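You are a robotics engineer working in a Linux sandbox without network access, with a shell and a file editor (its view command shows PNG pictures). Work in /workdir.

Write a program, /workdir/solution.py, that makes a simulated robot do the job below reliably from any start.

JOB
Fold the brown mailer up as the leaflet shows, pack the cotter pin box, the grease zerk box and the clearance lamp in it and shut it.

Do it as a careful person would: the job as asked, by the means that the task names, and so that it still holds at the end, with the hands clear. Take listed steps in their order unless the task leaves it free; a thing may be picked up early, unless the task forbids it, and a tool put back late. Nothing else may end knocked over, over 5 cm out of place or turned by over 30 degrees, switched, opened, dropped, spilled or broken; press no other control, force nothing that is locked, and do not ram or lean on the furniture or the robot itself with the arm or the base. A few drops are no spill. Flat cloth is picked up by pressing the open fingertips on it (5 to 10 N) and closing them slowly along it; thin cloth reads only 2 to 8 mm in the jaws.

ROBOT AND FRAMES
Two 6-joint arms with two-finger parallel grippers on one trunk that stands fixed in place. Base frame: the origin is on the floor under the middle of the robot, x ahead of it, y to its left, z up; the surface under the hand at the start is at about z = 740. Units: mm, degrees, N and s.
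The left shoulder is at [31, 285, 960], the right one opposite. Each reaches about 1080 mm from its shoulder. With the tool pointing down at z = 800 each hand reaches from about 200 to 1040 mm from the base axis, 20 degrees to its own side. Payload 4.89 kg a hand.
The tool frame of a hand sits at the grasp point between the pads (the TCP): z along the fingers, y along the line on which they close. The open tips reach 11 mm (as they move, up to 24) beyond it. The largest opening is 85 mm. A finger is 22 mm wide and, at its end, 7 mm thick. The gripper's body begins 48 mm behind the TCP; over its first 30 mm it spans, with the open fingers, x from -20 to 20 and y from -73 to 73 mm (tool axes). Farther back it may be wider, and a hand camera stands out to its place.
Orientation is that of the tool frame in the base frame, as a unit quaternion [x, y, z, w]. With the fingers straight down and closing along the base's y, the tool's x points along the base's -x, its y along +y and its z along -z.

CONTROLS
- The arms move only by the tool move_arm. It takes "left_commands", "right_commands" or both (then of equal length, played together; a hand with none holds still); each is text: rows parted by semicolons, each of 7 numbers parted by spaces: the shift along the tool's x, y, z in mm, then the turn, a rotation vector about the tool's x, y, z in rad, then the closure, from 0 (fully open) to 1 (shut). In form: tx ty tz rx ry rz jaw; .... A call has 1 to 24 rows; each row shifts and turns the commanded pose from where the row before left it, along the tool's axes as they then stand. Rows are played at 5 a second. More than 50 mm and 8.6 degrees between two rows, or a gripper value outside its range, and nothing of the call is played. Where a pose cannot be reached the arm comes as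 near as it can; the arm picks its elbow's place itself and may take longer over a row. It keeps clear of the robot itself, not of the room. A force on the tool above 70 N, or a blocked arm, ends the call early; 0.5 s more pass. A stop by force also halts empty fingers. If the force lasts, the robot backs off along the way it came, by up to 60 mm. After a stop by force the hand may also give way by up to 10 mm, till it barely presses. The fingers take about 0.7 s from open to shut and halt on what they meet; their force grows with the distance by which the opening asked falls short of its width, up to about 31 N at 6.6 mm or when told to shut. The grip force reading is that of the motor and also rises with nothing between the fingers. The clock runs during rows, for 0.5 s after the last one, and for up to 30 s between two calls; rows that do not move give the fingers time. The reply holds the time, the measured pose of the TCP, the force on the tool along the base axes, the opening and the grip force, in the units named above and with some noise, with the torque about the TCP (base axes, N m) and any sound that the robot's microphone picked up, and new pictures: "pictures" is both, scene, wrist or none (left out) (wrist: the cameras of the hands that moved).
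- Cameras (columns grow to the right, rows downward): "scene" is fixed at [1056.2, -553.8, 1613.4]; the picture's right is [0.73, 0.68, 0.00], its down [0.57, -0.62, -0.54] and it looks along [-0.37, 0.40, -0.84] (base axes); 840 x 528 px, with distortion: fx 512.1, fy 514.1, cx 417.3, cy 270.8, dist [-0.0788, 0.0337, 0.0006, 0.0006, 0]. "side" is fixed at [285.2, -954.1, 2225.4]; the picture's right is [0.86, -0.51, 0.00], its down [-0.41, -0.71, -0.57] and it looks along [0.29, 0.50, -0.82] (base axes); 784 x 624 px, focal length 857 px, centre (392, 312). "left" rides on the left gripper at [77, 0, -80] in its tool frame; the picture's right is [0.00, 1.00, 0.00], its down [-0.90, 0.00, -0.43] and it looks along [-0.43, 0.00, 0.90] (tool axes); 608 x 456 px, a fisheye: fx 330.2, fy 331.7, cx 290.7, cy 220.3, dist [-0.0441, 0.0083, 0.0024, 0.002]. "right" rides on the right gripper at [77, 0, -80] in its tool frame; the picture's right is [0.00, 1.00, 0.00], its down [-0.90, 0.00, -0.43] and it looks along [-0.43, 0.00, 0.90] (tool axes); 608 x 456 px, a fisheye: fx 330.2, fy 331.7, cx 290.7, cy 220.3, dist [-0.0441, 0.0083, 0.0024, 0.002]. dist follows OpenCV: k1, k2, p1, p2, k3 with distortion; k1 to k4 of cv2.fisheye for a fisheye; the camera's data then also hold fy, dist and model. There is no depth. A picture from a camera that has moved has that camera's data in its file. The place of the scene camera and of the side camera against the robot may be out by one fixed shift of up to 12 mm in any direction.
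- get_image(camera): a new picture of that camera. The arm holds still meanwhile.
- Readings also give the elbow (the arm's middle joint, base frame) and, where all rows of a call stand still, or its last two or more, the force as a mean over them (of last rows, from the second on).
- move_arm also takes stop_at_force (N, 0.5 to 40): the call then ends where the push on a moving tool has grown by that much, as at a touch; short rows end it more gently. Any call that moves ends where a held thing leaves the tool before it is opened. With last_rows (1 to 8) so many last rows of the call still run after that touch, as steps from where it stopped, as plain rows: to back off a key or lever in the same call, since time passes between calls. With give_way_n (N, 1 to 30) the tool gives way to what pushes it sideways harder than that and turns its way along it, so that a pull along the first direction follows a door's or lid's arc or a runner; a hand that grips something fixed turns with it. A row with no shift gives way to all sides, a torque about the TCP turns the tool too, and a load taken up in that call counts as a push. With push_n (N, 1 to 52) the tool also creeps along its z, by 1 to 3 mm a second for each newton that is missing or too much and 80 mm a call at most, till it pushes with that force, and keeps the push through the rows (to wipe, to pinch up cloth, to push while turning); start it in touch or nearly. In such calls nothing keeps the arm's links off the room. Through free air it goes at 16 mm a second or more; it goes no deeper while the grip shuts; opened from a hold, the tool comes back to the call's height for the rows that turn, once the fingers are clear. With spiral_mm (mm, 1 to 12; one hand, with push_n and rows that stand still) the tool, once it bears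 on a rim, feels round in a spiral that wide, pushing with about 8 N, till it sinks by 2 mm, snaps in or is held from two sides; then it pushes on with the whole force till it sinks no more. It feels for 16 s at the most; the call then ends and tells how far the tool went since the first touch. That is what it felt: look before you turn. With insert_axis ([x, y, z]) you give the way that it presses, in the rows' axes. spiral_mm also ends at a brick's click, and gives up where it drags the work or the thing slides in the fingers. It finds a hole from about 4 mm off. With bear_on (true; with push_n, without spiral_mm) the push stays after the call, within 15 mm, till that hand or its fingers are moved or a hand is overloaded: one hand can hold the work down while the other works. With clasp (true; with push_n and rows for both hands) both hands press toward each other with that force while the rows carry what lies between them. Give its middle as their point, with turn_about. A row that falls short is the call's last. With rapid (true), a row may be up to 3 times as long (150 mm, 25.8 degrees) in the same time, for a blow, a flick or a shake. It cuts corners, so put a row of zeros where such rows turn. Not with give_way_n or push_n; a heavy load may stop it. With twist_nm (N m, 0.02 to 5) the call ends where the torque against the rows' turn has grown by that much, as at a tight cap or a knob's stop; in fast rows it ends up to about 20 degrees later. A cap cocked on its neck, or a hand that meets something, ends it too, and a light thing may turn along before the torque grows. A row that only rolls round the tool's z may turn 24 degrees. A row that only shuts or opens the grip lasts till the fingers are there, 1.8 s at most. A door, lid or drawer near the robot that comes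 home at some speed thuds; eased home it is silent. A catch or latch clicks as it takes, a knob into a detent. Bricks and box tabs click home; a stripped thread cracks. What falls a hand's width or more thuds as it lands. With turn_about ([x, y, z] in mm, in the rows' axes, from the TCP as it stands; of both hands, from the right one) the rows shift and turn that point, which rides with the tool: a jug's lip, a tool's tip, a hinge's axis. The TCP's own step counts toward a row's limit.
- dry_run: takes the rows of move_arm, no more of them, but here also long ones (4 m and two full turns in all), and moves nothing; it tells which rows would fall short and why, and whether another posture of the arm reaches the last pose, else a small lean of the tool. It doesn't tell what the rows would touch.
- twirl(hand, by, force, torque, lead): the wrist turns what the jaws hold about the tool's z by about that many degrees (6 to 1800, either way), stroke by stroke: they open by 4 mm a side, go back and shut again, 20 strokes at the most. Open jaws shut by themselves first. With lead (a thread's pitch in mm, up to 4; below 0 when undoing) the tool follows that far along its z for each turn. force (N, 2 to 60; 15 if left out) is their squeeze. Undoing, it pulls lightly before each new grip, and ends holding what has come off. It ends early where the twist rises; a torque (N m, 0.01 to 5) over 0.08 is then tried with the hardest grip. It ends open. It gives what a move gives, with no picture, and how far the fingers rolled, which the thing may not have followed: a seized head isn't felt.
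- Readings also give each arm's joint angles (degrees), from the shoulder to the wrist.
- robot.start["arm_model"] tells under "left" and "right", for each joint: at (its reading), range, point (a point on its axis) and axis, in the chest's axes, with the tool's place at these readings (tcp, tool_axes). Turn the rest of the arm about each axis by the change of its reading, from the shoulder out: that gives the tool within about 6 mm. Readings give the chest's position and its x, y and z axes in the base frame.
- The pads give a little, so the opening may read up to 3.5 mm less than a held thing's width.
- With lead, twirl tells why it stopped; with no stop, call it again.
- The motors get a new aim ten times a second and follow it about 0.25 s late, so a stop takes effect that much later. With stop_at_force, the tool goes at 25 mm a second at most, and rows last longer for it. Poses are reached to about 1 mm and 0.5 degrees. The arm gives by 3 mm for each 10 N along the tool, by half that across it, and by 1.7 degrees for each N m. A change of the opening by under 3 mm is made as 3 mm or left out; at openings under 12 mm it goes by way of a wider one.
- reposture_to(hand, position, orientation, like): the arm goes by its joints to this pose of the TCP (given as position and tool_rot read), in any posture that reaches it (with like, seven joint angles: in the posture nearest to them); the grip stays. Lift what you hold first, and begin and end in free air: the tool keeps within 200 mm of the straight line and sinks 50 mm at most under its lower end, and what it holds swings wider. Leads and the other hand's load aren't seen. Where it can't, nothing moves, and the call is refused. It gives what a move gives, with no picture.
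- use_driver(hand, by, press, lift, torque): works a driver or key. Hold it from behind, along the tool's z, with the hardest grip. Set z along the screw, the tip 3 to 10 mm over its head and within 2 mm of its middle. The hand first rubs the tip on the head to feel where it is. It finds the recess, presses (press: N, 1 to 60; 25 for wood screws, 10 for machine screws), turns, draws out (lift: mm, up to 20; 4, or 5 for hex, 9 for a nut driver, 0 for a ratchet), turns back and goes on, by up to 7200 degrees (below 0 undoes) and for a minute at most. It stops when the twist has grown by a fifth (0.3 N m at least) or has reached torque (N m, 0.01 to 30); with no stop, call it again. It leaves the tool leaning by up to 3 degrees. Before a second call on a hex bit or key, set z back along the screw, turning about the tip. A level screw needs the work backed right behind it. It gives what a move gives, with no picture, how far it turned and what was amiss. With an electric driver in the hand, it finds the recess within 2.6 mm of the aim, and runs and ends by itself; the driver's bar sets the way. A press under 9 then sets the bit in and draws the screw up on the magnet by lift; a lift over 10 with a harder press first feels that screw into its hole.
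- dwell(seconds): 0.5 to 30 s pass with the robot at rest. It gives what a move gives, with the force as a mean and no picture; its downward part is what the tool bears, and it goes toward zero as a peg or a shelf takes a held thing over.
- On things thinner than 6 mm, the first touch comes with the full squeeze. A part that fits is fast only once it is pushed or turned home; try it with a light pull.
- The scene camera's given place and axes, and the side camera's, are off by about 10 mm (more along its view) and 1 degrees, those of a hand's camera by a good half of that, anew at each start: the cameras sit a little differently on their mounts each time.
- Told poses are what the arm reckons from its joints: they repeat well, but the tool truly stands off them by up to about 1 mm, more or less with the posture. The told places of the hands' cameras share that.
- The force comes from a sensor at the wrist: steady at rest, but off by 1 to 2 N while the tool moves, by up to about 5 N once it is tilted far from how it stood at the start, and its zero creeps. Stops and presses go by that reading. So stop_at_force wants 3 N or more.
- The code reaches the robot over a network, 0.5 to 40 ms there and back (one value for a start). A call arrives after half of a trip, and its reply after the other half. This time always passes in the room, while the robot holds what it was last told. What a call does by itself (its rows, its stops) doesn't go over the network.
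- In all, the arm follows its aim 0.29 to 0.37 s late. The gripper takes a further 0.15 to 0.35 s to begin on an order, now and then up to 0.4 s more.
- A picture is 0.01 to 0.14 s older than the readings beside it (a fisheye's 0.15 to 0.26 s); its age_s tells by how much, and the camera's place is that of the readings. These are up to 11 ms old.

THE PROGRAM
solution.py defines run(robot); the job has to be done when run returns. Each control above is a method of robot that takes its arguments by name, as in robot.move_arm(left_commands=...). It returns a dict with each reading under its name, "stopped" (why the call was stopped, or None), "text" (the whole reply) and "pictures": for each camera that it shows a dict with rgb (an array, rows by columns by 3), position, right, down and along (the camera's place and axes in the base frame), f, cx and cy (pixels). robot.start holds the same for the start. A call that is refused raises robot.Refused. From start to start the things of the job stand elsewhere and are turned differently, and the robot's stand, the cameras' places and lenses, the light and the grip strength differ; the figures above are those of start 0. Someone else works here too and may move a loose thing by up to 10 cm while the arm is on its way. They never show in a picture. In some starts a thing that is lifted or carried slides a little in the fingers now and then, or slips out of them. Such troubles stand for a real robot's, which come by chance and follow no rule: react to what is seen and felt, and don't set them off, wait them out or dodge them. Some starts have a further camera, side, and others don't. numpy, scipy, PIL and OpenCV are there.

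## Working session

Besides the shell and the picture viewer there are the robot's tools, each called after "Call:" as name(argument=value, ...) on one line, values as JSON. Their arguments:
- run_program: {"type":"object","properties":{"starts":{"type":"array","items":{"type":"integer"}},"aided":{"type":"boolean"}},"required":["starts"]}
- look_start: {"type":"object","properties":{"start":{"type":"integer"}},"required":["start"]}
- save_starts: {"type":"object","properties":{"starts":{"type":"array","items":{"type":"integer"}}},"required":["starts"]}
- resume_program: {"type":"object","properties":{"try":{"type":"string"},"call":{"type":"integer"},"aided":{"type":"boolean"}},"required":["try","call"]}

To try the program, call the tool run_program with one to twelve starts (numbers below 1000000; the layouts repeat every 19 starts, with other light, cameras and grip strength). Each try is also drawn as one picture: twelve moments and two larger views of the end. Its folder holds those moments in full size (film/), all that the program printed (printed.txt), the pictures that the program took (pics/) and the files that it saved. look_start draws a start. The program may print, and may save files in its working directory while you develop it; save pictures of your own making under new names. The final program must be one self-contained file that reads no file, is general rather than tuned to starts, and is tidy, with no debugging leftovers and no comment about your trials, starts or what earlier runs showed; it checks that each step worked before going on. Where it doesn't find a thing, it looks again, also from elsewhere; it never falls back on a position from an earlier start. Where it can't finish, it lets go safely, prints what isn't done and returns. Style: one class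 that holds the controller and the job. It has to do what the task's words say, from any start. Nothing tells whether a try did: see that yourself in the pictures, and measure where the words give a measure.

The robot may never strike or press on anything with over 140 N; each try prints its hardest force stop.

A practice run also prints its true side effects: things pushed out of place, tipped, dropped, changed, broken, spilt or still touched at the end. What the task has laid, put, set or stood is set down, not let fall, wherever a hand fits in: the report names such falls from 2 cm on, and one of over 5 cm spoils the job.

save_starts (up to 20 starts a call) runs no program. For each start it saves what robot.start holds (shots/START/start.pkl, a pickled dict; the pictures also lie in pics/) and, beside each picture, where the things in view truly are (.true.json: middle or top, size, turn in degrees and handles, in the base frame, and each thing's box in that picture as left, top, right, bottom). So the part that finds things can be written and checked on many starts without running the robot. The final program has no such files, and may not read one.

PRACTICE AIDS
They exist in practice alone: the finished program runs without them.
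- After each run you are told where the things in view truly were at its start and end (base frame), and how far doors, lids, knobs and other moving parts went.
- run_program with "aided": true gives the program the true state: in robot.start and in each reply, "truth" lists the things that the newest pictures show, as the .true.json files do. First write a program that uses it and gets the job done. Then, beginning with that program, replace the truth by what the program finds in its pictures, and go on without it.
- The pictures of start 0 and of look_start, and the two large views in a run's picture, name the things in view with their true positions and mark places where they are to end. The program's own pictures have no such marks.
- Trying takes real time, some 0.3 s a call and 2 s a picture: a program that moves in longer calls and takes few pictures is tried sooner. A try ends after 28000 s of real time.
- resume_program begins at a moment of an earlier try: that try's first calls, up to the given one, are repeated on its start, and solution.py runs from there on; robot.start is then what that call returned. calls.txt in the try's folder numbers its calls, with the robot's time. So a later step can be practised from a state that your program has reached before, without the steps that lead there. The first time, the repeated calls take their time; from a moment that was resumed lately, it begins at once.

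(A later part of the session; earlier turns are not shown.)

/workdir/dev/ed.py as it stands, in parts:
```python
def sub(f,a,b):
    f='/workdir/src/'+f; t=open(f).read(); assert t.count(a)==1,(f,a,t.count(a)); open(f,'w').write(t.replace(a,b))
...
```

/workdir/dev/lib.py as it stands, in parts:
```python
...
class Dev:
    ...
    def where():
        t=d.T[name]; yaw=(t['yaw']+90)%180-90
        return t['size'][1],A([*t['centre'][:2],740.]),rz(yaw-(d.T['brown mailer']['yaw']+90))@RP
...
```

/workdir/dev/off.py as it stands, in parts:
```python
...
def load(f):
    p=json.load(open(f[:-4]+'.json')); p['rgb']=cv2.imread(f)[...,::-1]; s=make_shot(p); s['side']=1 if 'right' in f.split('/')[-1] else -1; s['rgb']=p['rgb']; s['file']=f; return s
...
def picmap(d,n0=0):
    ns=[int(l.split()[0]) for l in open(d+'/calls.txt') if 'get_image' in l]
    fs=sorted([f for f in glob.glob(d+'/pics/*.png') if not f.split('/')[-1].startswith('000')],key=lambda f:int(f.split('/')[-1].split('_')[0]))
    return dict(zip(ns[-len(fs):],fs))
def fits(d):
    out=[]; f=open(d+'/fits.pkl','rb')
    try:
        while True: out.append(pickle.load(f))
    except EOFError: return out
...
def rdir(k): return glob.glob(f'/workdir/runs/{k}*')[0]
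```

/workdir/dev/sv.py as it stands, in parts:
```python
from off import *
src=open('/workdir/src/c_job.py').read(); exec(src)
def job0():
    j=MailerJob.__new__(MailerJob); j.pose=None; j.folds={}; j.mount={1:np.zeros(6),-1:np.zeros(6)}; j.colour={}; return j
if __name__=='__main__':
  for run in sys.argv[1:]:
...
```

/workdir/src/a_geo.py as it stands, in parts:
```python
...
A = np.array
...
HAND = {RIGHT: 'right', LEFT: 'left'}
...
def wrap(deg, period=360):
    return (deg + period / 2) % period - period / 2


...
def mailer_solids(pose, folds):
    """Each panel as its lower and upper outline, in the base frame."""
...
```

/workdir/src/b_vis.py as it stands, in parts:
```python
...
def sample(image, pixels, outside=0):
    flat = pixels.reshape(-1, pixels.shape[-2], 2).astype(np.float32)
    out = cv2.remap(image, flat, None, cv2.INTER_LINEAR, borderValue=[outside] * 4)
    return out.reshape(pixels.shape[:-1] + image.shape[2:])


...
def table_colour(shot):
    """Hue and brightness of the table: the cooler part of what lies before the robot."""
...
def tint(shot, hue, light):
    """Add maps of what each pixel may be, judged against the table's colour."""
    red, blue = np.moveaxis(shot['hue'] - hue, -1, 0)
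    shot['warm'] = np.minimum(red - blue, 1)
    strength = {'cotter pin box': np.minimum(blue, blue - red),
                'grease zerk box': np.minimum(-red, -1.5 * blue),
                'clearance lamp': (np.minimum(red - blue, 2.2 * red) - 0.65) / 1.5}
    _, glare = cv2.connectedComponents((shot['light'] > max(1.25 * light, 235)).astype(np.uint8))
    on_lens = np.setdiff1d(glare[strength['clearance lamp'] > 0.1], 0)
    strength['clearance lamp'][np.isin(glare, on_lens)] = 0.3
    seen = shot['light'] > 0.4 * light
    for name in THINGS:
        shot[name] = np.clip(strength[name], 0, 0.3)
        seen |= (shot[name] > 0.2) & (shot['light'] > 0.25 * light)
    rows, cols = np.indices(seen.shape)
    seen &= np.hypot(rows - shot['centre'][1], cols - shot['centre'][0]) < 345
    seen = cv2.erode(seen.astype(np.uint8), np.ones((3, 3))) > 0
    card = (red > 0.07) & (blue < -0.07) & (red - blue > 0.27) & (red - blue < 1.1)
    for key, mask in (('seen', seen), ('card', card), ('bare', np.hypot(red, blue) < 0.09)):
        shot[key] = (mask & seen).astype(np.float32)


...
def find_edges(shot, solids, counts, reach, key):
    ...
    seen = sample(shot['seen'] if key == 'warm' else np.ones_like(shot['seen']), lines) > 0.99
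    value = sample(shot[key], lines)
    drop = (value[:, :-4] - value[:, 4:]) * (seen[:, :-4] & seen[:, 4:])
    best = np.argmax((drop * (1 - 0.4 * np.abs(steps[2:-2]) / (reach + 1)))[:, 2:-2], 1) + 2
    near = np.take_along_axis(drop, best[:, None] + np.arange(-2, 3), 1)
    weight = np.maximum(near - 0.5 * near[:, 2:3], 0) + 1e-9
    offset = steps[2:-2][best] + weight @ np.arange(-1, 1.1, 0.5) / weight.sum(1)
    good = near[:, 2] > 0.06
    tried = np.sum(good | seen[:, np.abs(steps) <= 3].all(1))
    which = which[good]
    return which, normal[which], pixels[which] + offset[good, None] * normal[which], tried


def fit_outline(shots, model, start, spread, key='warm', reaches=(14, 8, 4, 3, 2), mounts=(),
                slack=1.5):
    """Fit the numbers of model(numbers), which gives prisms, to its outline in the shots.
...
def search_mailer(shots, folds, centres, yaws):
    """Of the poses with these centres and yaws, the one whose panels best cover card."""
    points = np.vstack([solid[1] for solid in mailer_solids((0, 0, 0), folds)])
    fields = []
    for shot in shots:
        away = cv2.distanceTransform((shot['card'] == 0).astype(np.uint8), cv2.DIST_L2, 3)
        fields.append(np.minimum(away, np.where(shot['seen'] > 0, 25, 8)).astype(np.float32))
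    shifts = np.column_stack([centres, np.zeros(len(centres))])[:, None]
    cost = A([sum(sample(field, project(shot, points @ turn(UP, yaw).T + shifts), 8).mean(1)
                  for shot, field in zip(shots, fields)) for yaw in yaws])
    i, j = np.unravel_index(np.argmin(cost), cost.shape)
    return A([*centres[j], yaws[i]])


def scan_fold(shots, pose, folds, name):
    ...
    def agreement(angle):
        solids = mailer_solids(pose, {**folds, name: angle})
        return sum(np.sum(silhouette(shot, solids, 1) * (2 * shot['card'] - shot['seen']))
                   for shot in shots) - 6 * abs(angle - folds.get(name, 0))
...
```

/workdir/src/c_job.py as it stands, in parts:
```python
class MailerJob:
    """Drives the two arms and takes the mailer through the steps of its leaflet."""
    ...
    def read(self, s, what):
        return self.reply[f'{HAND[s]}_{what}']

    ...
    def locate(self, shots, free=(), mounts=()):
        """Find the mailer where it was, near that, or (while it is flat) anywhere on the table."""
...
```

```bash
cd /workdir; grep -E "CHEAT|FAIL" runs/062_start24/log.txt | head -40; cat dev/tail.py; cat mk.sh ex.sh; cat dev/e1.py; ls runs | tail -20; cat dev/off.py dev/ed.py
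```

```text
# 4 loc FAIL None 0.00  
# CHEAT
# 11 loc FAIL [710.2 105.7 149. ] 0.16 err [-26.8   2.7   1. ] 
# CHEAT
# 18 loc FAIL [672.2 115.1 184. ] 0.18 err [-23.8  -5.9   6. ] 
# CHEAT
# 25 loc FAIL [640.6 102.9 214. ] 0.05 err [-15.4 -11.1  14. ] 
# CHEAT
# 32 loc FAIL [ 625.9   84.9 -124. ] 0.06 err [-19.1 -17.1   9. ] 
# CHEAT
# 39 loc FAIL [612.6  56.7 -97. ] 0.08 err [ -0.4 -11.3   6. ] 
# CHEAT
# 46 loc FAIL [615.7  48.3 -90. ] 0.10 err [ 1.7 -1.7  2. ] 
# CHEAT


import pickle, base64, traceback, time
np.set_printoptions(precision=1, suppress=True, linewidth=200)
SH = {'front wall':'front','back wall':'back','lid':'lid','tuck flap':'flap'}
for _s,_h in HAND.items():
    SH.update({f'{_h} front ear':('front ear',_s),f'{_h} back ear':('back ear',_s),f'{_h} outer wall':('outer',_s),f'{_h} wall top':('rim',_s),f'{_h} inner wall':('inner',_s),f'{_h} lid wing':('wing',_s)})
def short(k): return k[0].upper()+k[1] if isinstance(k,str) else 'lr'[k[1]>0]+''.join(w[0] for w in k[0].split())
class Spy:
    def __init__(s, robot): s.r=robot; s.start=robot.start; s.Refused=robot.Refused; s.n=0; s.T={}; s.new={}; s.log=open('log.txt','w'); s.note(robot.start)
    def note(s,r):
        for t in r.get('truth') or []: s.T[t['name']]=s.new[t['name']]=t
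    def __getattr__(s,k):
        def f(**kw):
            r=getattr(s.r,k)(**kw); s.n+=1; s.note(r)
            if k!='get_image':
                ex=[l[:200] for l in r['text'].split('chest axes')[-1].split('\n')[1:] if l.strip()]
                fr=[x.name for x in traceback.extract_stack()[:-1] if x.name not in('play','move','go','sweep','<lambda>','run','<module>')][-2:]
                s.log.write('%d t%.0f %s %s\n'%(s.n,r['clock'],'/'.join(fr),' | '.join('%s %s F%s w%s f%s'%(h[0],A(r[h+'_position']),A(r[h+'_ft_force']),r[h+'_grip_width'],r[h+'_finger_force']) for h in ('left','right') if h+'_commands' in kw))+''.join('      >> %s\n'%e for e in ex)); s.log.flush()
            return r
        return f
class Dev(MailerJob):
    def say(s,*a):
        t=' '.join(str(x) for x in a); s.robot.log.write('# '+t+'\n')
        if VERBOSE: print(t)
    def look(s,*sides):
        s.robot.new={}; shots=super().look(*sides); s.shots=shots
        for i,x in enumerate(shots): x['n']=s.robot.n-len(shots)+1+i
        return shots
    def locate(s,shots,free=(),mounts=()):
        before=(None if s.pose is None else s.pose.copy(),dict(s.folds)); ok=super().locate(shots,free,mounts)
        m=s.robot.new.get('brown mailer'); tf={v:s.robot.new['brown mailer '+k]['now'] for k,v in SH.items() if 'brown mailer '+k in s.robot.new}
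        tp=A([*m['centre'][:2],m['yaw']]) if m else None
        with open('fits.pkl','ab') as f: pickle.dump(dict(pics=[(x['n'],x['side']) for x in shots],before=before,free=free,true=(tp,tf),mount=s.mount,colour=s.colour,step=s.step),f)
        share=fit_outline(shots,lambda x:mailer_solids(x,s.folds),s.pose,[1,1,1],reaches=(2,))[2] if s.pose is not None else 0
        s.say('%d loc'%s.robot.n,'ok' if ok else 'FAIL',s.pose,'%.2f'%share,'' if m is None or s.pose is None else 'err %s'%A([*(s.pose-tp)[:2],wrap(s.pose[2]-tp[2])]),' '.join('%s%.0f/%s'%(short(k),s.folds.get(k,0),'%.0f'%tf[k] if k in tf else '?') for k in PANELS if k in free or k in tf and abs(tf[k]-s.folds.get(k,0))>4))
        if CHEAT and m is not None and (not ok or np.linalg.norm((s.pose-tp)[:2])>6 and s.goal is not None or any(abs(s.folds.get(k,0)-tf[k])>12 for k in free if k in tf)):
            s.say('CHEAT'); s.pose=tp.copy(); s.folds.update({k:tf[k] for k in free if k in tf}); return True
        return ok
    def spot(s,h,name,radius,lift=0):
        off=super().spot(h,name,radius,lift); t=s.robot.new.get(name); p=s.things[name]
        s.say('%d spot'%s.robot.n,name[:6],None if off is None else '%.0f'%off,s.local(name),'' if t is None else 'err %s z%.0f'%(A([*(p[:2]-t['centre'][:2]),wrap(p[2]-t['yaw'],180)]),t['centre'][2]-748))
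        return off
    def expect(s,ok,msg):
        if not ok: s.say('EXPECT',msg); super().expect(ok,msg)
    def lower(s,*a):
        h=super().lower(*a); s.say('%d lowered %.1f'%(s.robot.n,h)); return h
    def make_room(s):
        g=super().make_room(); s.say('goal',g,'edge',s.edge,'leaflet',s.leaflet); return g
KEEP=('goal','mount','colour','edge','leaflet','pose','folds','things','carrier','aim')
def run(robot):
    job=Dev(Spy(robot)); first=0
    if STATE:
        st=pickle.loads(base64.b64decode(STATE)); first=st.pop('i'); job.robot.n=st.pop('n'); job.__dict__.update(st)
    steps=job.steps()
    try:
        for i,(name,step) in list(enumerate(steps))[first:LAST]:
            job.step=name; pickle.dump(dict({k:getattr(job,k) for k in KEEP},i=i,n=job.robot.n),open('state%d.pkl'%i,'wb'))
            job.say('==',i,name,'call',job.robot.n); step()
        if i+1<len(steps): pickle.dump(dict({k:getattr(job,k) for k in KEEP},i=i+1,n=job.robot.n),open('state%d.pkl'%(i+1),'wb'))
        print('DONE',job.robot.n)
    except RuntimeError as e:
        print('FAILED',name,job.robot.n,e,[x.name for x in traceback.extract_tb(e.__traceback__)][1:])
        robot.get_image(camera='scene')
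def tr(job,label='',cam='scene'):
    job.robot.new={}; job.robot.get_image(camera=cam); n=job.robot.new
    print(label,' '.join('%s%.0f'%(short(v),n['brown mailer '+k]['now']) for k,v in SH.items() if 'brown mailer '+k in n and abs(n['brown mailer '+k]['now'])>0.5),'|',*(['%s %.1f t%s'%(A(n['brown mailer']['centre']),n['brown mailer']['yaw'],n['brown mailer'].get('tilt'))] if 'brown mailer' in n else []),job.robot.n)
def restore(robot,n,**kw):
    job=Dev(Spy(robot)); st=pickle.loads(base64.b64decode(STATE)); st.pop('i'); st.pop('n'); st.pop('aim'); job.__dict__.update(st); job.robot.n=n; job.step='exp'
    for s in HAND: job.sync(s,0 if job.read(s,'finger_force')>15 else job.read(s,'grip_width'))
    job.__dict__.update(kw); return job
#!/bin/bash
# usage: mk.sh [last step] [state.pkl] ; V=0 for quiet
cd /workdir; cat src/*.py dev/tail.py > solution.py
python3 - "$@" <<'P'
import sys,base64,pickle,os
a=sys.argv[1:]; st=open(a[1],'rb').read() if len(a)>1 else b''
open('solution.py','a').write('CHEAT='+os.environ.get('C','0')+'; VERBOSE=%s; LAST=%s; STATE=%r\n'%(os.environ.get('V','1'),a[0] if a else 99,base64.b64encode(st).decode()))
if st: print('resume at call',pickle.loads(st)['n'])
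P
python3 -m py_compile solution.py
#!/bin/bash
# usage: ex.sh exp.py state.pkl
cd /workdir; ./mk.sh 99 $2 >/dev/null; cat $1 >> solution.py; python3 -m py_compile solution.py
def run(robot):
    j=restore(robot,117,pose=A([584.1,52.,-88.8])); s=RIGHT; j.sync(s,58); j.sync(LEFT,0)
    def P(opening,w,lean,cmd=None):
        R=leaning(-s*lean,-5); u=100+max(0,30*sin(lean))-opening/2
        p=tip((s*u,-5,w),R,opening); return placed(j.pose,(p[0],p[1],opening if cmd is None else cmd))
    def rep(l):
        t=(l,'w',j.read(s,'grip_width'),'f',j.read(s,'finger_force'),'F',j.read(s,'ft_force'),'z',j.measured(s)[0][2],'click' if j.clicked else '')
        j.robot.new={}; j.robot.get_image(camera='right'); j.robot.get_image(camera='left'); n=j.robot.new
        print(*t,*['%s%.1f'%(k[6],n['brown mailer '+k]['now']) for k in('right wall top','right inner wall') if 'brown mailer '+k in n])
    for o,w in ((46,32),(37,24)): j.play({s:[P(o,w,0)]*4})
    for q in [(37,20,10),(29,17,10),(24,17,8),(19,17,5),(14,17,2),(10,15,0,0)]:
        j.play({s:[P(*q)]*4}); rep(q)
    R=leaning(0,-5); j.grip(s,11); rep('loose')
    j.go(s, opened(tip((95 * s, -5, -8), R), 11), step=1.5, stop_at_force=22); rep('palm')
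    j.play({s:[j.aim[s]]*3}); rep('stay')
    j.go(s,shift(j.here(s),0,0,-4)); rep('deeper')
    j.grip(s,26); j.go(s, opened(tip((95 * s, -5, 92), R), 26)); rep('up')
    j.play({s: [placed(j.pose, tip((91 * s, -5, 84), R))] * 5})
    j.go(s, tip((91 * s, -5, 65), R), step=1.5, stop_at_force=20); rep('tip')
    j.go(s,shift(j.here(s),0,0,-4)); rep('deeper')
    j.go(s,shift(j.here(s),0,0,40)); rep('off')
054_start31
054_start33
055_start1003
055_start2011
055_start24
055_start25
055_start29
055_start30
055_start3050
055_start32
055_start34
055_start35
055_start36
055_start37
062_start1003
062_start2011
062_start24
062_start25
063_start2011
064_start2011
import sys,glob,json,time
exec(open('/workdir/src/a_geo.py').read()+open('/workdir/src/b_vis.py').read())
np.set_printoptions(precision=2,suppress=True,linewidth=200)
def load(f):
    p=json.load(open(f[:-4]+'.json')); p['rgb']=cv2.imread(f)[...,::-1]; s=make_shot(p); s['side']=1 if 'right' in f.split('/')[-1] else -1; s['rgb']=p['rgb']; s['file']=f; return s
def loadrun(d,lo=1,hi=10**6):
    fs=[f for f in sorted(glob.glob(d+'/pics/*.png'),key=lambda f:int(f.split('/')[-1].split('_')[0])) if ('left' in f or 'right' in f) and lo<=int(f.split('/')[-1].split('_')[0])<=hi]
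    S=[load(f) for f in fs]; fix={1:np.zeros(6),-1:np.zeros(6)}; col={}
    for s in S:
        if s['side'] not in col: col[s['side']]=table_colour(s)
        tint(s,*col[s['side']]); s['fix']=fix[s['side']]
    return S,fix,col
def overlay(s,solids,z=2):
    im=cv2.resize(np.ascontiguousarray(s['rgb'][...,::-1]),None,fx=z,fy=z,interpolation=cv2.INTER_CUBIC)
    m=silhouette(s,solids,z); im[(m>0)&(cv2.erode(m,np.ones((3,3)))==0)]=(0,0,255); return im
DEBUG=0
import pickle
def picmap(d,n0=0):
    ns=[int(l.split()[0]) for l in open(d+'/calls.txt') if 'get_image' in l]
    fs=sorted([f for f in glob.glob(d+'/pics/*.png') if not f.split('/')[-1].startswith('000')],key=lambda f:int(f.split('/')[-1].split('_')[0]))
    return dict(zip(ns[-len(fs):],fs))
def fits(d):
    out=[]; f=open(d+'/fits.pkl','rb')
    try:
        while True: out.append(pickle.load(f))
    except EOFError: return out
def getshot(d,n,F=None):
    F=F or fits(d); r=([x for x in F if x['pics'][-1][0]<=n] or F)[-1]
    s=load(picmap(d)[n]); tint(s,*r['colour'][s['side']]); s['fix']=r['mount'][s['side']].copy(); return s
def rdir(k): return glob.glob(f'/workdir/runs/{k}*')[0]
def sub(f,a,b):
    f='/workdir/src/'+f; t=open(f).read(); assert t.count(a)==1,(f,a,t.count(a)); open(f,'w').write(t.replace(a,b))
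def between(f,a,b,new):
    f='/workdir/src/'+f; t=open(f).read(); assert t.count(a)==1,(f,a,t.count(a)); i=t.index(a); j=t.index(b,i) if b else len(t); open(f,'w').write(t[:i]+new+t[j:])
```

```bash
cd /workdir; grep -nE "pinch_side|heard|loc " runs/062_start1003/log.txt | sed -n 1,200p | cut -c1-190 | awk '/pinch_side|heard/ || p {print} {p=/pinch_side/}' | head -80; cat runs/064_start2011/printed.txt
```

```text
139:144 t290 close_side/pinch_side r [627.2 -74.7 794.4] F[-0.5 -1.8  1.8] w45.1 f3.3
140:145 t292 close_side/pinch_side r [627.4 -78.7 788.9] F[-0.1 -3.3  4.1] w36.1 f3.4
141:146 t293 close_side/pinch_side r [627.8 -83.1 782.7] F[ 0.  -0.6  0.8] w28.4 f1.8
143:147 t294 close_side/pinch_side r [627.9 -83.1 782.2] F[ 0.  -1.8  3.4] w28.4 f1.7
144:148 t296 close_side/pinch_side r [628.4 -85.9 782.4] F[-1.3  3.   8.9] w24.4 f15.1
145:149 t297 close_side/pinch_side r [628.8 -92.  782.4] F[ 0.1 -2.7 10.1] w9.2 f38.1
146:150 t299 pinch_side/grip r [628.5 -92.  782.5] F[-0.1  0.1 -0.1] w11.2 f0.0
147:151 t302 close_side/pinch_side r [629.1 -92.  769.1] F[-2.   0.3  2.7] w11.2 f0.0
148:      >> heard: click, click
150:152 t304 close_side/pinch_side r [629.1 -91.9 769.1] F[-1.5  0.   2.9] w11.2 f0.1
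151:153 t306 pinch_side/grip r [629.2 -91.9 769.1] F[-1.  -0.4  3.2] w26.0 f0.1
152:154 t307 close_side/pinch_side r [628.1 -92.  855.9] F[ 0.4 -0.6 -0.5] w26.0 f0.1
153:155 t309 close_side/pinch_side r [627.9 -88.3 847.6] F[-0.3  0.  -0.1] w0.0 f28.6
154:156 t312 close_side/pinch_side r [628.2 -87.8 840.3] F[ 0.  -0.5  2.7] w0.0 f29.1
156:157 t314 close_side/pinch_side r [ 581.  -216.7  932.8] F[-0.2  0.3 -0.4] w0.0 f29.5
159:# 160 loc ok [629.1   4.2 -86.2] 0.82 err [ 2.1  1.2 -0.2] Ba88/88 Li1/1 lbe-19/-15 ro90/?
192:193 t390 close_side/pinch_side l [616.8  80.  794.4] F[ 0.7 -1.   2.2] w46.4 f0.0
193:194 t392 close_side/pinch_side l [616.2  84.1 787.5] F[-0.3 -2.6  1.4] w37.6 f0.5
194:195 t393 close_side/pinch_side l [616.   87.9 781. ] F[ 0.6 -0.7  2. ] w28.8 f0.8
195:196 t394 close_side/pinch_side l [615.5  91.  781.7] F[-0.2 -6.4  6.9] w23.5 f14.2
196:197 t396 close_side/pinch_side l [615.1  98.  782.1] F[-0.3  0.2  8.1] w9.2 f26.0
197:198 t398 pinch_side/grip l [614.8  97.7 782. ] F[-0.2 -1.2  0. ] w11.2 f0.5
198:199 t402 close_side/pinch_side l [615.7  97.1 769.2] F[-0.4 -0.7  1.9] w11.2 f0.2
199:      >> heard: click, click
201:200 t403 close_side/pinch_side l [615.5  97.5 769.2] F[ 0.4 -2.6  2.9] w11.2 f0.3
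202:201 t405 pinch_side/grip l [615.5  97.5 769.2] F[ 0.  -0.5  3. ] w26.4 f0.1
203:202 t406 close_side/pinch_side l [614.8  99.2 855.3] F[ 0.1 -0.6  0. ] w26.4 f0.0
204:203 t408 close_side/pinch_side l [616.2  96.1 847.4] F[ 0.  -0.1  0.1] w0.0 f28.1
205:204 t411 close_side/pinch_side l [616.1  94.8 840.8] F[ 1.2 -0.2  3.1] w0.0 f27.9
207:205 t413 close_side/pinch_side l [552.5 215.  933.2] F[ 0.4 -0.7  0.1] w0.0 f28.3
210:# 208 loc ok [630.1   3.5 -85.4] 0.81 err [2.1 0.5 0.6] Ba91/89 Li-0/1 lo89/?
(37, 20, 10) w 38.8 f 2.8 F [1.1, -3.6, 2.8] z 783.0  w98.9 i61.0
(29, 17, 10) w 34.8 f 8.4 F [-0.7, -0.1, 9.0] z 783.1  w90.3 i73.1
(24, 17, 8) w 28.1 f 6.8 F [0.1, 0.7, 6.3] z 783.6  w79.9 i87.7
(19, 17, 5) w 21.2 f 5.9 F [-0.7, 2.7, 6.1] z 783.5  w74.2 i96.6
(14, 17, 2) w 17.2 f 6.6 F [-0.3, 4.1, 5.9] z 783.5  w72.9 i100.2
(10, 15, 0, 0) w 9.2 f 19.9 F [-1.7, 0.1, 9.0] z 782.8  w73.1 i107.0
loose w 11.2 f 0.1 F [1.3, 0.5, -0.1] z 782.7  w79.2 i100.2
palm w 11.2 f 0.1 F [1.0, -0.3, 2.3] z 769.0 click w90.9 i89.5
stay w 11.2 f 0.1 F [2.1, 1.3, 2.5] z 768.9 click w90.7 i88.7
deeper w 11.2 f 0.0 F [-0.5, -0.2, 11.3] z 768.6 click w90.7 i88.7
up w 26.4 f 0.1 F [0.5, 0.3, -0.5] z 854.4 click w90.7 i88.7
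tip w 0.0 f 15.4 F [0.8, -0.2, 2.7] z 840.4 click w94.1 i86.2
deeper w 0.0 f 15.0 F [-0.6, -0.7, 11.2] z 840.1 click w94.1 i86.2
off w 0.0 f 15.0 F [0.5, 0.2, -0.3] z 875.3 click w93.2 i86.2
```

```bash
cd /workdir; cat dev/show.py; python3 dev/show.py 062_start24 3 300 3 4 10 11 17 18 2>&1 | tail -3; grep -E "^#" runs/062_start24/log.txt | cut -c1-150 | head -70
```

```text
from off import *; from mont import mont
d=rdir(sys.argv[1]); m=picmap(d); mont([m[int(n.split('@')[0])]+('@'+n.split('@')[1] if '@' in n else '') for n in sys.argv[4:]],cols=int(sys.argv[2]),h=int(sys.argv[3]))
# == 0 laying the blank out call 0
# 4 loc FAIL None 0.00  
# CHEAT
# goal [614.3  50.  -90. ] edge 531.2525373921673 leaflet 1054.0
# 11 loc FAIL [710.2 105.7 149. ] 0.16 err [-26.8   2.7   1. ] 
# CHEAT
# 18 loc FAIL [672.2 115.1 184. ] 0.18 err [-23.8  -5.9   6. ] 
# CHEAT
# 25 loc FAIL [640.6 102.9 214. ] 0.05 err [-15.4 -11.1  14. ] 
# CHEAT
# 32 loc FAIL [ 625.9   84.9 -124. ] 0.06 err [-19.1 -17.1   9. ] 
# CHEAT
# 39 loc FAIL [612.6  56.7 -97. ] 0.08 err [ -0.4 -11.3   6. ] 
# CHEAT
# 46 loc FAIL [615.7  48.3 -90. ] 0.10 err [ 1.7 -1.7  2. ] 
# CHEAT
# 72 loc ok [613.3  49.1 -91.5] 0.53 err [-0.7 -0.9  0.5] 
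# == 1 front and back wall call 72
# 79 loc ok [624.3  50.1 -90.4] 0.50 err [-0.7 -0.9  0.6] 
# 92 loc ok [618.7  55.8 -88.7] 0.83 err [-1.3 -1.2  0.3] Ba41/40 Li0/1
# 99 loc ok [618.5  55.2 -88.7] 0.89 err [-1.5 -1.8  0.3] Fr50/49
# 122 loc ok [622.1  56.3 -88. ] 0.64 err [ 0.1 -0.7  0. ] Fr112/? Ba88/? Li2/1
# == 2 right side wall call 122
# 128 loc ok [621.4  58.1 -87.7] 0.82 err [ 0.4 -0.9  0.3] Ba87/86 Li0/1
# 144 loc ok [622.5  57.8 -87.7] 0.73 err [ 1.5 -1.2  0.3] Ba89/88 Li1/1 rfe90/91 rbe90/89
# 168 loc ok [621.7  58.3 -87.6] 0.90 err [-0.3 -0.7  0.4] Ba88/88 Li1/1 ro90/?
# 174 loc ok [622.4  58.4 -87.5] 0.77 err [ 0.4 -0.6  0.5] Ba89/? Li1/?
# == 3 left side wall call 174
# 180 loc ok [621.3  60.1 -86.8] 0.54 err [0.3 1.1 0.2] Ba90/88 Li-1/1
# 192 loc ok [622.6  58.  -86.4] 0.50 err [ 1.6 -1.   0.6] Ba92/89 Li-1/1 lfe90/90 lbe90/90
# 216 loc ok [622.8  59.2 -86.5] 0.69 err [1.8 1.2 0.5] Ba92/89 Li-1/1 lo90/?
# 222 loc ok [621.2  58.2 -86.9] 0.86 err [0.2 0.2 0.1] Ba89/? Li2/?
# == 4 packing the cotter pin box call 222
# 227 spot cotter 7 [-357.3   80.7  -35. ] err [ 0.7 -0.7 -0.9] z0
# 231 spot cotter 4 [-359.1   79.2  -37.8] err [-0.9  1.  -3.7] z0
# 237 spot cotter 1 [-0.4 -5.4 -1.7] err [-1.2  0.3 -3.6] z86
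# 240 lowered 0.1
# 246 spot cotter 53 [-51.3   7.9   1.5] err [ 1.4 -0.2 -0.4] z3
# 251 loc ok [621.4  58.5 -87. ] 0.87 err [0.4 0.5 0. ] Li2/?
# == 5 packing the grease zerk box call 251
# 256 spot grease 7 [-260.1  345.9  -41.1] err [ 0.1 -0.6 -1.1] z0
# 260 spot grease 3 [-261.3  344.7  -43.3] err [-1.1  0.6 -3.2] z0
# 266 spot grease 3 [ 0.4 -2.1 -0.5] err [ 0.3  0.  -2.5] z88
# 269 lowered -0.3
# 275 spot grease 50 [49.3  4.2 -0.8] err [ 1.2 -0.5 -1.8] z3
# 280 loc ok [621.2  58.5 -87. ] 0.83 err [0.2 0.5 0. ] Li2/?
# == 6 packing the clearance lamp call 280
# 285 spot cleara 14 [309.7 143.7 -32.3] err [ 2.2 -2.1 -0.3] z0
# 289 spot cleara 1 [309.3 143.  -32.5] err [ 1.5 -1.7 -0.5] z0
# 295 spot cleara 1 [ 0.4 -5.2  0.8] err [ 3.  -0.2 -0.2] z86
# 298 lowered 0.8
# 304 spot cleara 6 [-0.3  5.7  1.2] err [2.8 1.1 0.2] z3
# 309 loc ok [621.2  58.4 -87. ] 0.85 err [ 0.2 -0.6  0. ] Li2/?
# == 7 making room for the wings call 309
# 313 spot cotter 57 [-55.8   8.   -0.7] err [ 1.2 -0.5 -1.7] z3
# 318 loc ok [621.5  58.7 -87. ] 0.87 err [ 0.5 -0.3 -0. ] Li2/?
# 328 spot cotter 48 [-47.7   4.2  -0.7] err [ 1.1 -0.4 -1.7] z3
# 333 loc ok [621.   57.6 -86.9] 0.83 err [-0.  -0.4  0.1] Li2/?
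# 337 spot grease 56 [55.8  2.3 -0.5] err [-0.8  0.  -1.4] z3
# 342 loc ok [620.9  57.6 -87. ] 0.86 err [-0.1 -0.4 -0. ] Li2/?
# 352 spot grease 49 [47.2  4.1  3.5] err [-0.5 -0.3 -0.5] z3
# 357 loc ok [621.3  59.8 -87. ] 0.89 err [ 0.3 -0.2 -0. ] Li2/?
# == 8 wings and tuck flap call 357
# 371 loc ok [622.7  60.  -86.8] 0.91 err [0.7 0.  0.2] Li-1/? lw90/90
# 393 loc ok [622.4  61.  -86.3] 0.95 err [0.4 0.  0.7] Li0/? Fl49/51 rw91/90 lw91/89
# == 9 shutting the lid call 393
# 404 loc ok [615.5  57.6 -85.7] 0.61 err [-0.5 -3.4  0.3] Li90/?
# 411 loc ok [615.4  57.6 -85.5] 0.67 err [-0.6 -3.4  0.5] Li90/?
```

View /workdir/v/a.png

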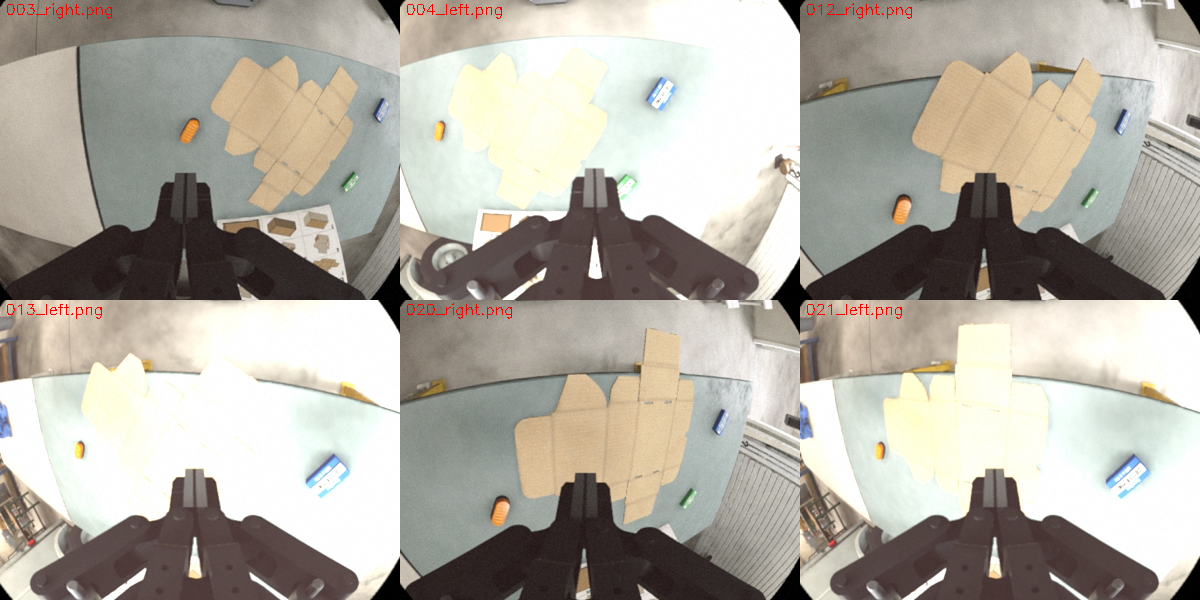

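```bash
cd /workdir/dev; cat > /tmp/e.py <<'E'
from ed import *
sub('b_vis.py',"""    rows, cols = np.indices(seen.shape)
""","""    rows, cols = np.indices(seen.shape)
""")
E
cat > relocate.py <<'E'
from off import *
import re
exec(open('/workdir/src/c_job.py').read())
def replay(d,sel=None):
    F=fits(d); m=picmap(d); col={}; mount={1:np.zeros(6),-1:np.zeros(6)}
    for i,r in enumerate(F):
        if sel and i not in sel: continue
        j=MailerJob.__new__(MailerJob); j.pose,j.folds=r['before']; j.folds=dict(j.folds)
        first=r['before'][0] is None or len(r['pics'])>2
        S=[]
        fix={s:(mount[s] if r['step'].startswith('lay') else r['mount'][s].copy()) for s in HAND}
        for n,side in r['pics']:
            s=load(m[n])
            if side not in col: col[side]=table_colour(s) if i==0 else r['colour'][side]
            tint(s,*col[side]); s['fix']=fix[side]; S.append(s)
        ok=j.locate(S,r['free'],tuple(HAND) if first else ())
        tp,tf=r['true']
        share=fit_outline(S,lambda x:mailer_solids(x,j.folds),j.pose,[1,1,1],reaches=(2,))[2] if j.pose is not None else 0
        print(i,r['pics'][-1][0],ok,'%.2f'%share,None if j.pose is None or tp is None else A([*(j.pose-tp)[:2],wrap(j.pose[2]-tp[2])]),' '.join('%s %.0f/%s'%(k,j.folds.get(k,0),'%.0f'%tf[k] if k in tf else '?') for k in r['free']), (mount[1],mount[-1]) if first else '')
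if __name__=='__main__': replay(rdir(sys.argv[1]),[int(a) for a in sys.argv[2:]])
E
python3 - <<'E'
from off import *
d=rdir('062_start24'); m=picmap(d)
for n in (3,4,11,18,25,46,79,122,180,192):
    s=load(m[n]); rgb=s['rgb']; srt=np.sort(rgb,-1)
    print(n,[(srt[...,k]>250).mean().round(2) for k in range(3)], table_colour(s))
E
python3 relocate.py 062_start24 0 1 2 3 4 5 6 7 8
```

```text
3 [np.float64(0.0), np.float64(0.0), np.float64(0.0)] (array([-0.05, -0.03], dtype=float32), np.float32(160.45436))
4 [np.float64(0.25), np.float64(0.43), np.float64(0.49)] (array([-0.04, -0.03], dtype=float32), np.float32(247.84427))
11 [np.float64(0.4), np.float64(0.5), np.float64(0.55)] (array([-0., -0.], dtype=float32), np.float32(254.65114))
18 [np.float64(0.17), np.float64(0.38), np.float64(0.44)] (array([-0.04, -0.04], dtype=float32), np.float32(245.33936))
25 [np.float64(0.2), np.float64(0.41), np.float64(0.47)] (array([-0.04, -0.04], dtype=float32), np.float32(249.50461))
46 [np.float64(0.47), np.float64(0.56), np.float64(0.6)] (array([-0.,  0.], dtype=float32), np.float32(254.73907))
79 [np.float64(0.29), np.float64(0.48), np.float64(0.53)] (array([-0., -0.], dtype=float32), np.float32(254.47427))
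122 [np.float64(0.24), np.float64(0.37), np.float64(0.41)] (array([-0., -0.], dtype=float32), np.float32(254.3808))
180 [np.float64(0.29), np.float64(0.38), np.float64(0.43)] (array([-0., -0.], dtype=float32), np.float32(254.60944))
192 [np.float64(0.27), np.float64(0.36), np.float64(0.42)] (array([-0.01, -0.  ], dtype=float32), np.float32(254.49103))
0 4 False 0.00 None  (array([ 1.59, -2.58,  1.86,  0.82,  0.02, -0.29]), array([-1.28,  1.4 , -1.05, -0.43, -0.4 , -0.05]))
1 11 False 0.16 [-26.77   2.66   1.  ]  
2 18 False 0.18 [-23.77  -5.93   6.  ]  
3 25 False 0.05 [-15.4  -11.08  14.  ]  
4 32 False 0.06 [-19.12 -17.11   9.  ]  
5 39 False 0.08 [ -0.43 -11.33   6.  ]  
6 46 False 0.10 [ 1.71 -1.69  2.  ]  
7 71 True 0.53 [-0.67 -0.88  0.49]  (array([ 1.38,  1.58,  2.61, -0.  ,  0.42, -0.59]), array([-1.88,  0.41, -4.05, -0.35,  0.19, -0.58]))
8 79 True 0.50 [-0.72 -0.94  0.56]  
```

```bash
cd /workdir/dev; cat > /tmp/e.py <<'E'
from ed import *
sub('b_vis.py',"""    seen = cv2.erode(seen.astype(np.uint8), np.ones((3, 3))) > 0
    card = (red > 0.07) & (blue < -0.07) & (red - blue > 0.27) & (red - blue < 1.1)
""","""    seen = cv2.erode(seen.astype(np.uint8), np.ones((3, 3))) > 0
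    seen &= ~shot['burnt']
    card = (red > 0.07) & (blue < -0.07) & (red - blue > 0.27) & (red - blue < 1.1)
    card |= (shot['light'] > 250) & (blue < -0.04) & (red > 0) & (red - blue < 1.1)     # bleached
""")
E
python3 - < /tmp/e.py; python3 relocate.py 062_start24
```

```text
0 4 True 0.64 [-3.77 -3.41 -0.15]  (array([ 0.97, -2.4 ,  2.61,  0.11,  0.27, -0.14]), array([-0.74,  1.84, -1.39, -0.  , -0.3 , -0.13]))
1 11 True 0.73 [-5.41 -3.47 -0.22]  
2 18 True 0.59 [-6.74 -3.12 -0.04]  
3 25 True 0.63 [-6.48 -3.37  0.2 ]  
4 32 True 0.65 [-5.32 -3.37 -0.51]  
5 39 True 0.55 [-4.87 -3.1   0.06]  
6 46 True 0.66 [-5.5  -2.53  0.11]  
7 71 True 0.66 [-0.7  -0.92  0.5 ]  (array([ 1.26,  1.59,  2.53, -0.  ,  0.43, -0.59]), array([-1.9 ,  0.46, -4.03, -0.33,  0.19, -0.59]))
8 79 True 0.60 [-0.7  -0.93  0.56]  
9 92 True 0.83 [-1.34 -1.21  0.35] back 41/40 lid 0/1 
10 99 True 0.89 [-1.54 -1.78  0.35] front 50/49 
11 122 True 0.68 [ 0.08 -0.7   0.02] front 112/? back 88/? lid 2/1 
12 128 True 0.82 [ 0.43 -0.87  0.28] back 87/86 lid 0/1 
13 144 True 0.73 [ 1.47 -1.2   0.3 ] back 89/88 lid 1/1 ('front ear', 1) 90/91 ('back ear', 1) 90/89 
14 168 True 0.90 [-0.35 -0.67  0.37] back 88/88 lid 1/1 ('outer', 1) 90/? 
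15 174 True 0.79 [ 0.34 -0.67  0.57] back 89/? lid 1/? 
16 180 True 0.60 [0.25 1.06 0.15] back 90/88 lid -1/1 
17 192 True 0.68 [ 1.41 -1.33  0.55] back 92/89 lid -1/1 ('front ear', -1) 90/90 ('back ear', -1) 90/90 
18 216 True 0.71 [1.48 1.01 0.65] back 92/89 lid -1/1 ('outer', -1) 89/? 
19 222 True 0.85 [0.25 0.19 0.07] back 89/? lid 2/? 
20 251 True 0.86 [0.38 0.53 0.02] lid 2/? 
21 280 True 0.84 [0.18 0.52 0.05] lid 2/? 
22 309 True 0.85 [ 0.16 -0.65  0.02] lid 2/? 
23 318 True 0.88 [ 0.49 -0.3  -0.02] lid 2/? 
24 333 True 0.84 [-0.07 -0.41  0.07] lid 2/? 
25 342 True 0.87 [-0.12 -0.42 -0.01] lid 2/? 
26 357 True 0.90 [ 0.28 -0.16 -0.01] lid 2/? 
27 371 True 0.90 [0.64 0.02 0.2 ] lid -1/? ('wing', -1) 90/90 
28 393 True 0.96 [0.42 0.05 0.7 ] lid 0/? flap 49/51 ('wing', -1) 91/89 ('wing', 1) 91/90 
29 404 True 0.75 [-0.48 -3.19  0.34] lid 90/? 
30 411 True 0.78 [-0.61 -3.44  0.5 ] lid 90/? 
```

```bash
cd /workdir/dev; cat > /tmp/e.py <<'E'
from ed import *
sub('b_vis.py',"""    seen &= ~shot['burnt']
""","")
sub('b_vis.py',"""    for key, mask in (('seen', seen), ('card', card), ('bare', np.hypot(red, blue) < 0.09)):
""","""    for key, mask in (('seen', seen), ('plain', ~shot['burnt']), ('card', card),
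                      ('bare', np.hypot(red, blue) < 0.09)):
""")
sub('b_vis.py',"""    tried = np.sum(good | seen[:, np.abs(steps) <= 3].all(1))
""","""    plain = sample(shot['plain'], lines) > 0.99 if key == 'warm' else seen
    tried = np.sum(good | plain[:, np.abs(steps) <= 3].all(1))
""")
sub('b_vis.py',"np.where(shot['seen'] > 0, 25, 8)","np.where(shot['plain'] > 0, 25, 8)")
sub('b_vis.py',"(2 * shot['card'] - shot['seen'])","(2 * shot['card'] - shot['plain'])")
E
python3 - < /tmp/e.py; python3 relocate.py 062_start24 0 1 2 3 4 5 6 7 8 11 16 17 18 29; python3 relocate.py 062_start25 | cut -c1-120; cat sv.py
```

```text
0 4 True 0.65 [-3.64 -3.29 -0.14]  (array([ 0.95, -2.49,  2.66,  0.08,  0.28, -0.14]), array([-0.72,  1.88, -1.32, -0.01, -0.3 , -0.14]))
1 11 True 0.72 [-5.15 -3.51 -0.26]  
2 18 True 0.58 [-6.56 -3.06 -0.05]  
3 25 True 0.63 [-6.33 -3.31  0.2 ]  
4 32 True 0.65 [-5.1  -3.29 -0.51]  
5 39 True 0.54 [-4.7  -3.02  0.04]  
6 46 True 0.66 [-5.35 -2.49  0.09]  
7 71 True 0.66 [-0.68 -0.9   0.5 ]  (array([ 1.37,  1.56,  2.55, -0.01,  0.42, -0.61]), array([-1.92,  0.39, -4.04, -0.35,  0.19, -0.57]))
8 79 True 0.61 [-0.72 -0.94  0.56]  
11 122 True 0.67 [ 0.1  -0.71  0.02] front 112/? back 88/? lid 2/1 
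16 180 True 0.61 [0.29 1.03 0.24] back 90/88 lid -1/1 
17 192 True 0.71 [ 1.58 -1.    0.63] back 92/89 lid -1/1 ('front ear', -1) 90/90 ('back ear', -1) 90/90 
18 216 True 0.74 [1.54 1.11 0.68] back 92/89 lid -1/1 ('outer', -1) 90/? 
29 404 True 0.75 [-0.52 -3.4   0.31] lid 90/? 
0 4 True 0.92 [ 4.05 -5.59  0.62]  (array([ 1.96,  0.49, -3.61,  0.06, -0.05,  0.05]), array([-2.17,  0.93, -0.57,  0.06
1 23 True 0.91 [ 3.99 -5.83  0.63]  
2 30 True 0.83 [ 2.58 -6.21  0.52]  
3 37 True 0.80 [ 3.47 -5.56  0.77]  
4 62 True 0.89 [0.27 0.77 0.64]  (array([ 6.8 , -4.05, -5.98, -0.01, -0.01,  0.08]), array([ 0.87,  0.44, -3.29,  0.19, 
5 76 True 0.86 [-0.04 -0.16  0.03] back 43/40 lid -3/1 
6 83 True 0.89 [-0.56 -0.84  0.08] front 51/50 
7 106 True 0.76 [-0.52  0.06  0.41] front 111/? back 87/? lid 3/? 
8 112 True 0.80 [ 0.55  0.7  -0.22] back 87/86 lid 1/1 
9 128 True 0.80 [ 1.31  0.64 -0.43] back 88/88 lid 1/1 ('front ear', 1) 90/89 ('back ear', 1) 90/92 
10 152 True 0.94 [-2.31  0.11 -0.47] back 86/88 lid 4/1 ('outer', 1) 88/? 
11 158 True 0.86 [ 0.48  2.1  -0.4 ] back 89/? lid 1/? 
12 164 True 0.79 [1.44 2.07 0.27] back 90/88 lid -1/1 
13 176 True 0.79 [ 1.62  2.65 -0.05] back 90/89 lid 1/1 ('front ear', -1) 90/89 ('back ear', -1) 90/91 
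14 200 True 0.76 [ 0.5   1.61 -0.09] back 90/89 lid 0/1 ('outer', -1) 90/? 
15 206 True 0.95 [ 0.04  0.98 -0.06] back 90/? lid 1/? 
16 235 True 0.94 [ 0.36  1.27 -0.12] lid 1/? 
17 263 True 0.94 [ 0.3   1.01 -0.12] lid 1/? 
18 292 True 0.91 [-0.04  1.23 -0.09] lid 1/? 
19 301 True 0.94 [ 0.3   1.28 -0.05] lid 1/? 
20 316 True 0.92 [ 0.2   1.86 -0.05] lid 1/? 
21 325 True 0.89 [ 0.23  1.73 -0.17] lid 1/? 
22 340 True 0.95 [ 1.03  1.57 -0.14] lid 1/? 
23 355 True 0.93 [ 1.39  0.93 -0.68] lid 1/? 
24 369 True 0.91 [0.53 2.05 0.63] lid -2/? ('wing', -1) 90/90 
25 391 True 0.96 [0.6  2.1  0.46] lid -1/? flap 50/50 ('wing', -1) 90/90 ('wing', 1) 91/93 
26 403 True 0.93 [-0.03  0.    0.7 ] lid 90/? 
27 410 True 0.92 [ 0.09 -0.21  0.57] lid 91/? 
from off import *
src=open('/workdir/src/c_job.py').read(); exec(src)
def job0():
    j=MailerJob.__new__(MailerJob); j.pose=None; j.folds={}; j.mount={1:np.zeros(6),-1:np.zeros(6)}; j.colour={}; return j
if __name__=='__main__':
  for run in sys.argv[1:]:
    d=rdir(run); S,fix,col=loadrun(d,1,13 if '24' in run else 4); j=job0(); j.mount=fix
    print(run,col)
    ims=[]
    for i in range(0,len(S),2):
        sh=S[i:i+2]; ok=j.locate(sh,mounts=(1,-1)); print(ok,j.pose,find_table_edge(sh,0),{n:find_thing(sh,n,(750,0),720) for n in THINGS})
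        m=np.dstack([table_map(sh,'bare'),table_map(sh,'seen'),table_map(sh,'card')]); ims.append(np.hstack([cv2.resize(np.ascontiguousarray(s['rgb'][...,::-1]),(400,300)) for s in sh]+[cv2.resize((np.clip(m,0,1)*255).astype(np.uint8)[::-1,::-1],(480,300))]))
    cv2.imwrite('/workdir/v/%s.png'%run[-2:],np.vstack(ims))
```

```bash
cd /workdir; grep -h "heard" runs/0[3-6]*/log.txt | sed 's/^ *>> //' | cut -c1-60 | sort | uniq -c | sort -rn | head; ls runs/055_start1003; sed -n 1,3p runs/055_start1003/calls.txt | cut -c1-200; grep -n "stop_at_force" runs/055_start1003/calls.txt | cut -c1-120 | head -20
```

```text
     43 heard: click, click
calls.txt
film
film.png
pics
printed.txt
solution.py
1 2.7 s move_arm
2 3.7 s dwell
3 3.8 s get_image
```

```bash
cd /workdir; sed -n '128,175p' runs/055_start1003/calls.txt | awk '{printf "%s:%s:%s  ", $1,$2,substr($4,1,4)}'; echo; sed -n '128,165p' runs/062_start1003/calls.txt | awk '{printf "%s:%s:%s  ", $1,$2,substr($4,1,4)}'; cat runs/055_start1003/printed.txt
```

```text
128:251.3:move  129:255.2:move  130:257.9:move  131:259.9:move  132:261.4:move  133:264.1:move  134:265.1:dwel  135:265.1:get_  136:267.8:move  137:269.6:move  138:271.1:move  139:273.0:move  140:276.9:move  141:278.4:move  142:280.2:move  143:284.3:move  144:285.8:move  145:287.2:move  146:288.7:move  147:290.8:move  148:292.7:move  149:295.1:move  150:296.1:move  151:297.8:move  152:301.1:move  153:303.0:move  154:304.4:move  155:305.5:dwel  156:305.5:get_  157:307.7:move  158:309.6:move  159:312.7:move  160:313.7:dwel  161:313.8:get_  162:313.9:get_  163:318.8:move  164:320.6:move  165:321.6:move  166:322.5:move  167:323.6:dwel  168:323.6:get_  169:326.9:move  170:332.0:move  171:336.6:dwel  172:339.4:move  173:341.9:move  174:346.8:move  175:351.3:dwel  
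128:255.9:move  129:259.8:move  130:262.4:move  131:264.5:move  132:266.0:move  133:268.7:move  134:269.7:dwel  135:269.8:get_  136:272.4:move  137:274.3:move  138:275.5:move  139:277.4:move  140:281.3:move  141:282.8:move  142:284.6:move  143:288.7:move  144:290.2:move  145:291.7:move  146:293.1:move  147:294.0:move  148:295.5:move  149:297.4:move  150:299.1:move  151:302.5:move  152:303.8:move  153:305.6:move  154:306.9:move  155:308.6:move  156:311.8:move  157:313.6:move  158:315.1:move  159:316.1:dwel  160:316.2:get_  161:318.2:move  162:320.1:move  163:323.1:move  164:324.2:dwel  165:324.2:get_  The mailer is folded, packed and shut.
```

```bash
cd /workdir; cat > solution.py <<'E'
def run(robot):
    print(robot.start['text'][:1500])
    for c in ('right','left','scene'):
        r=robot.get_image(camera=c)
        print([(t['name'][13:],t['now']) for t in r.get('truth',[]) if 'now' in t and 'right' in t['name']])
E
```

```text
(no output)
```

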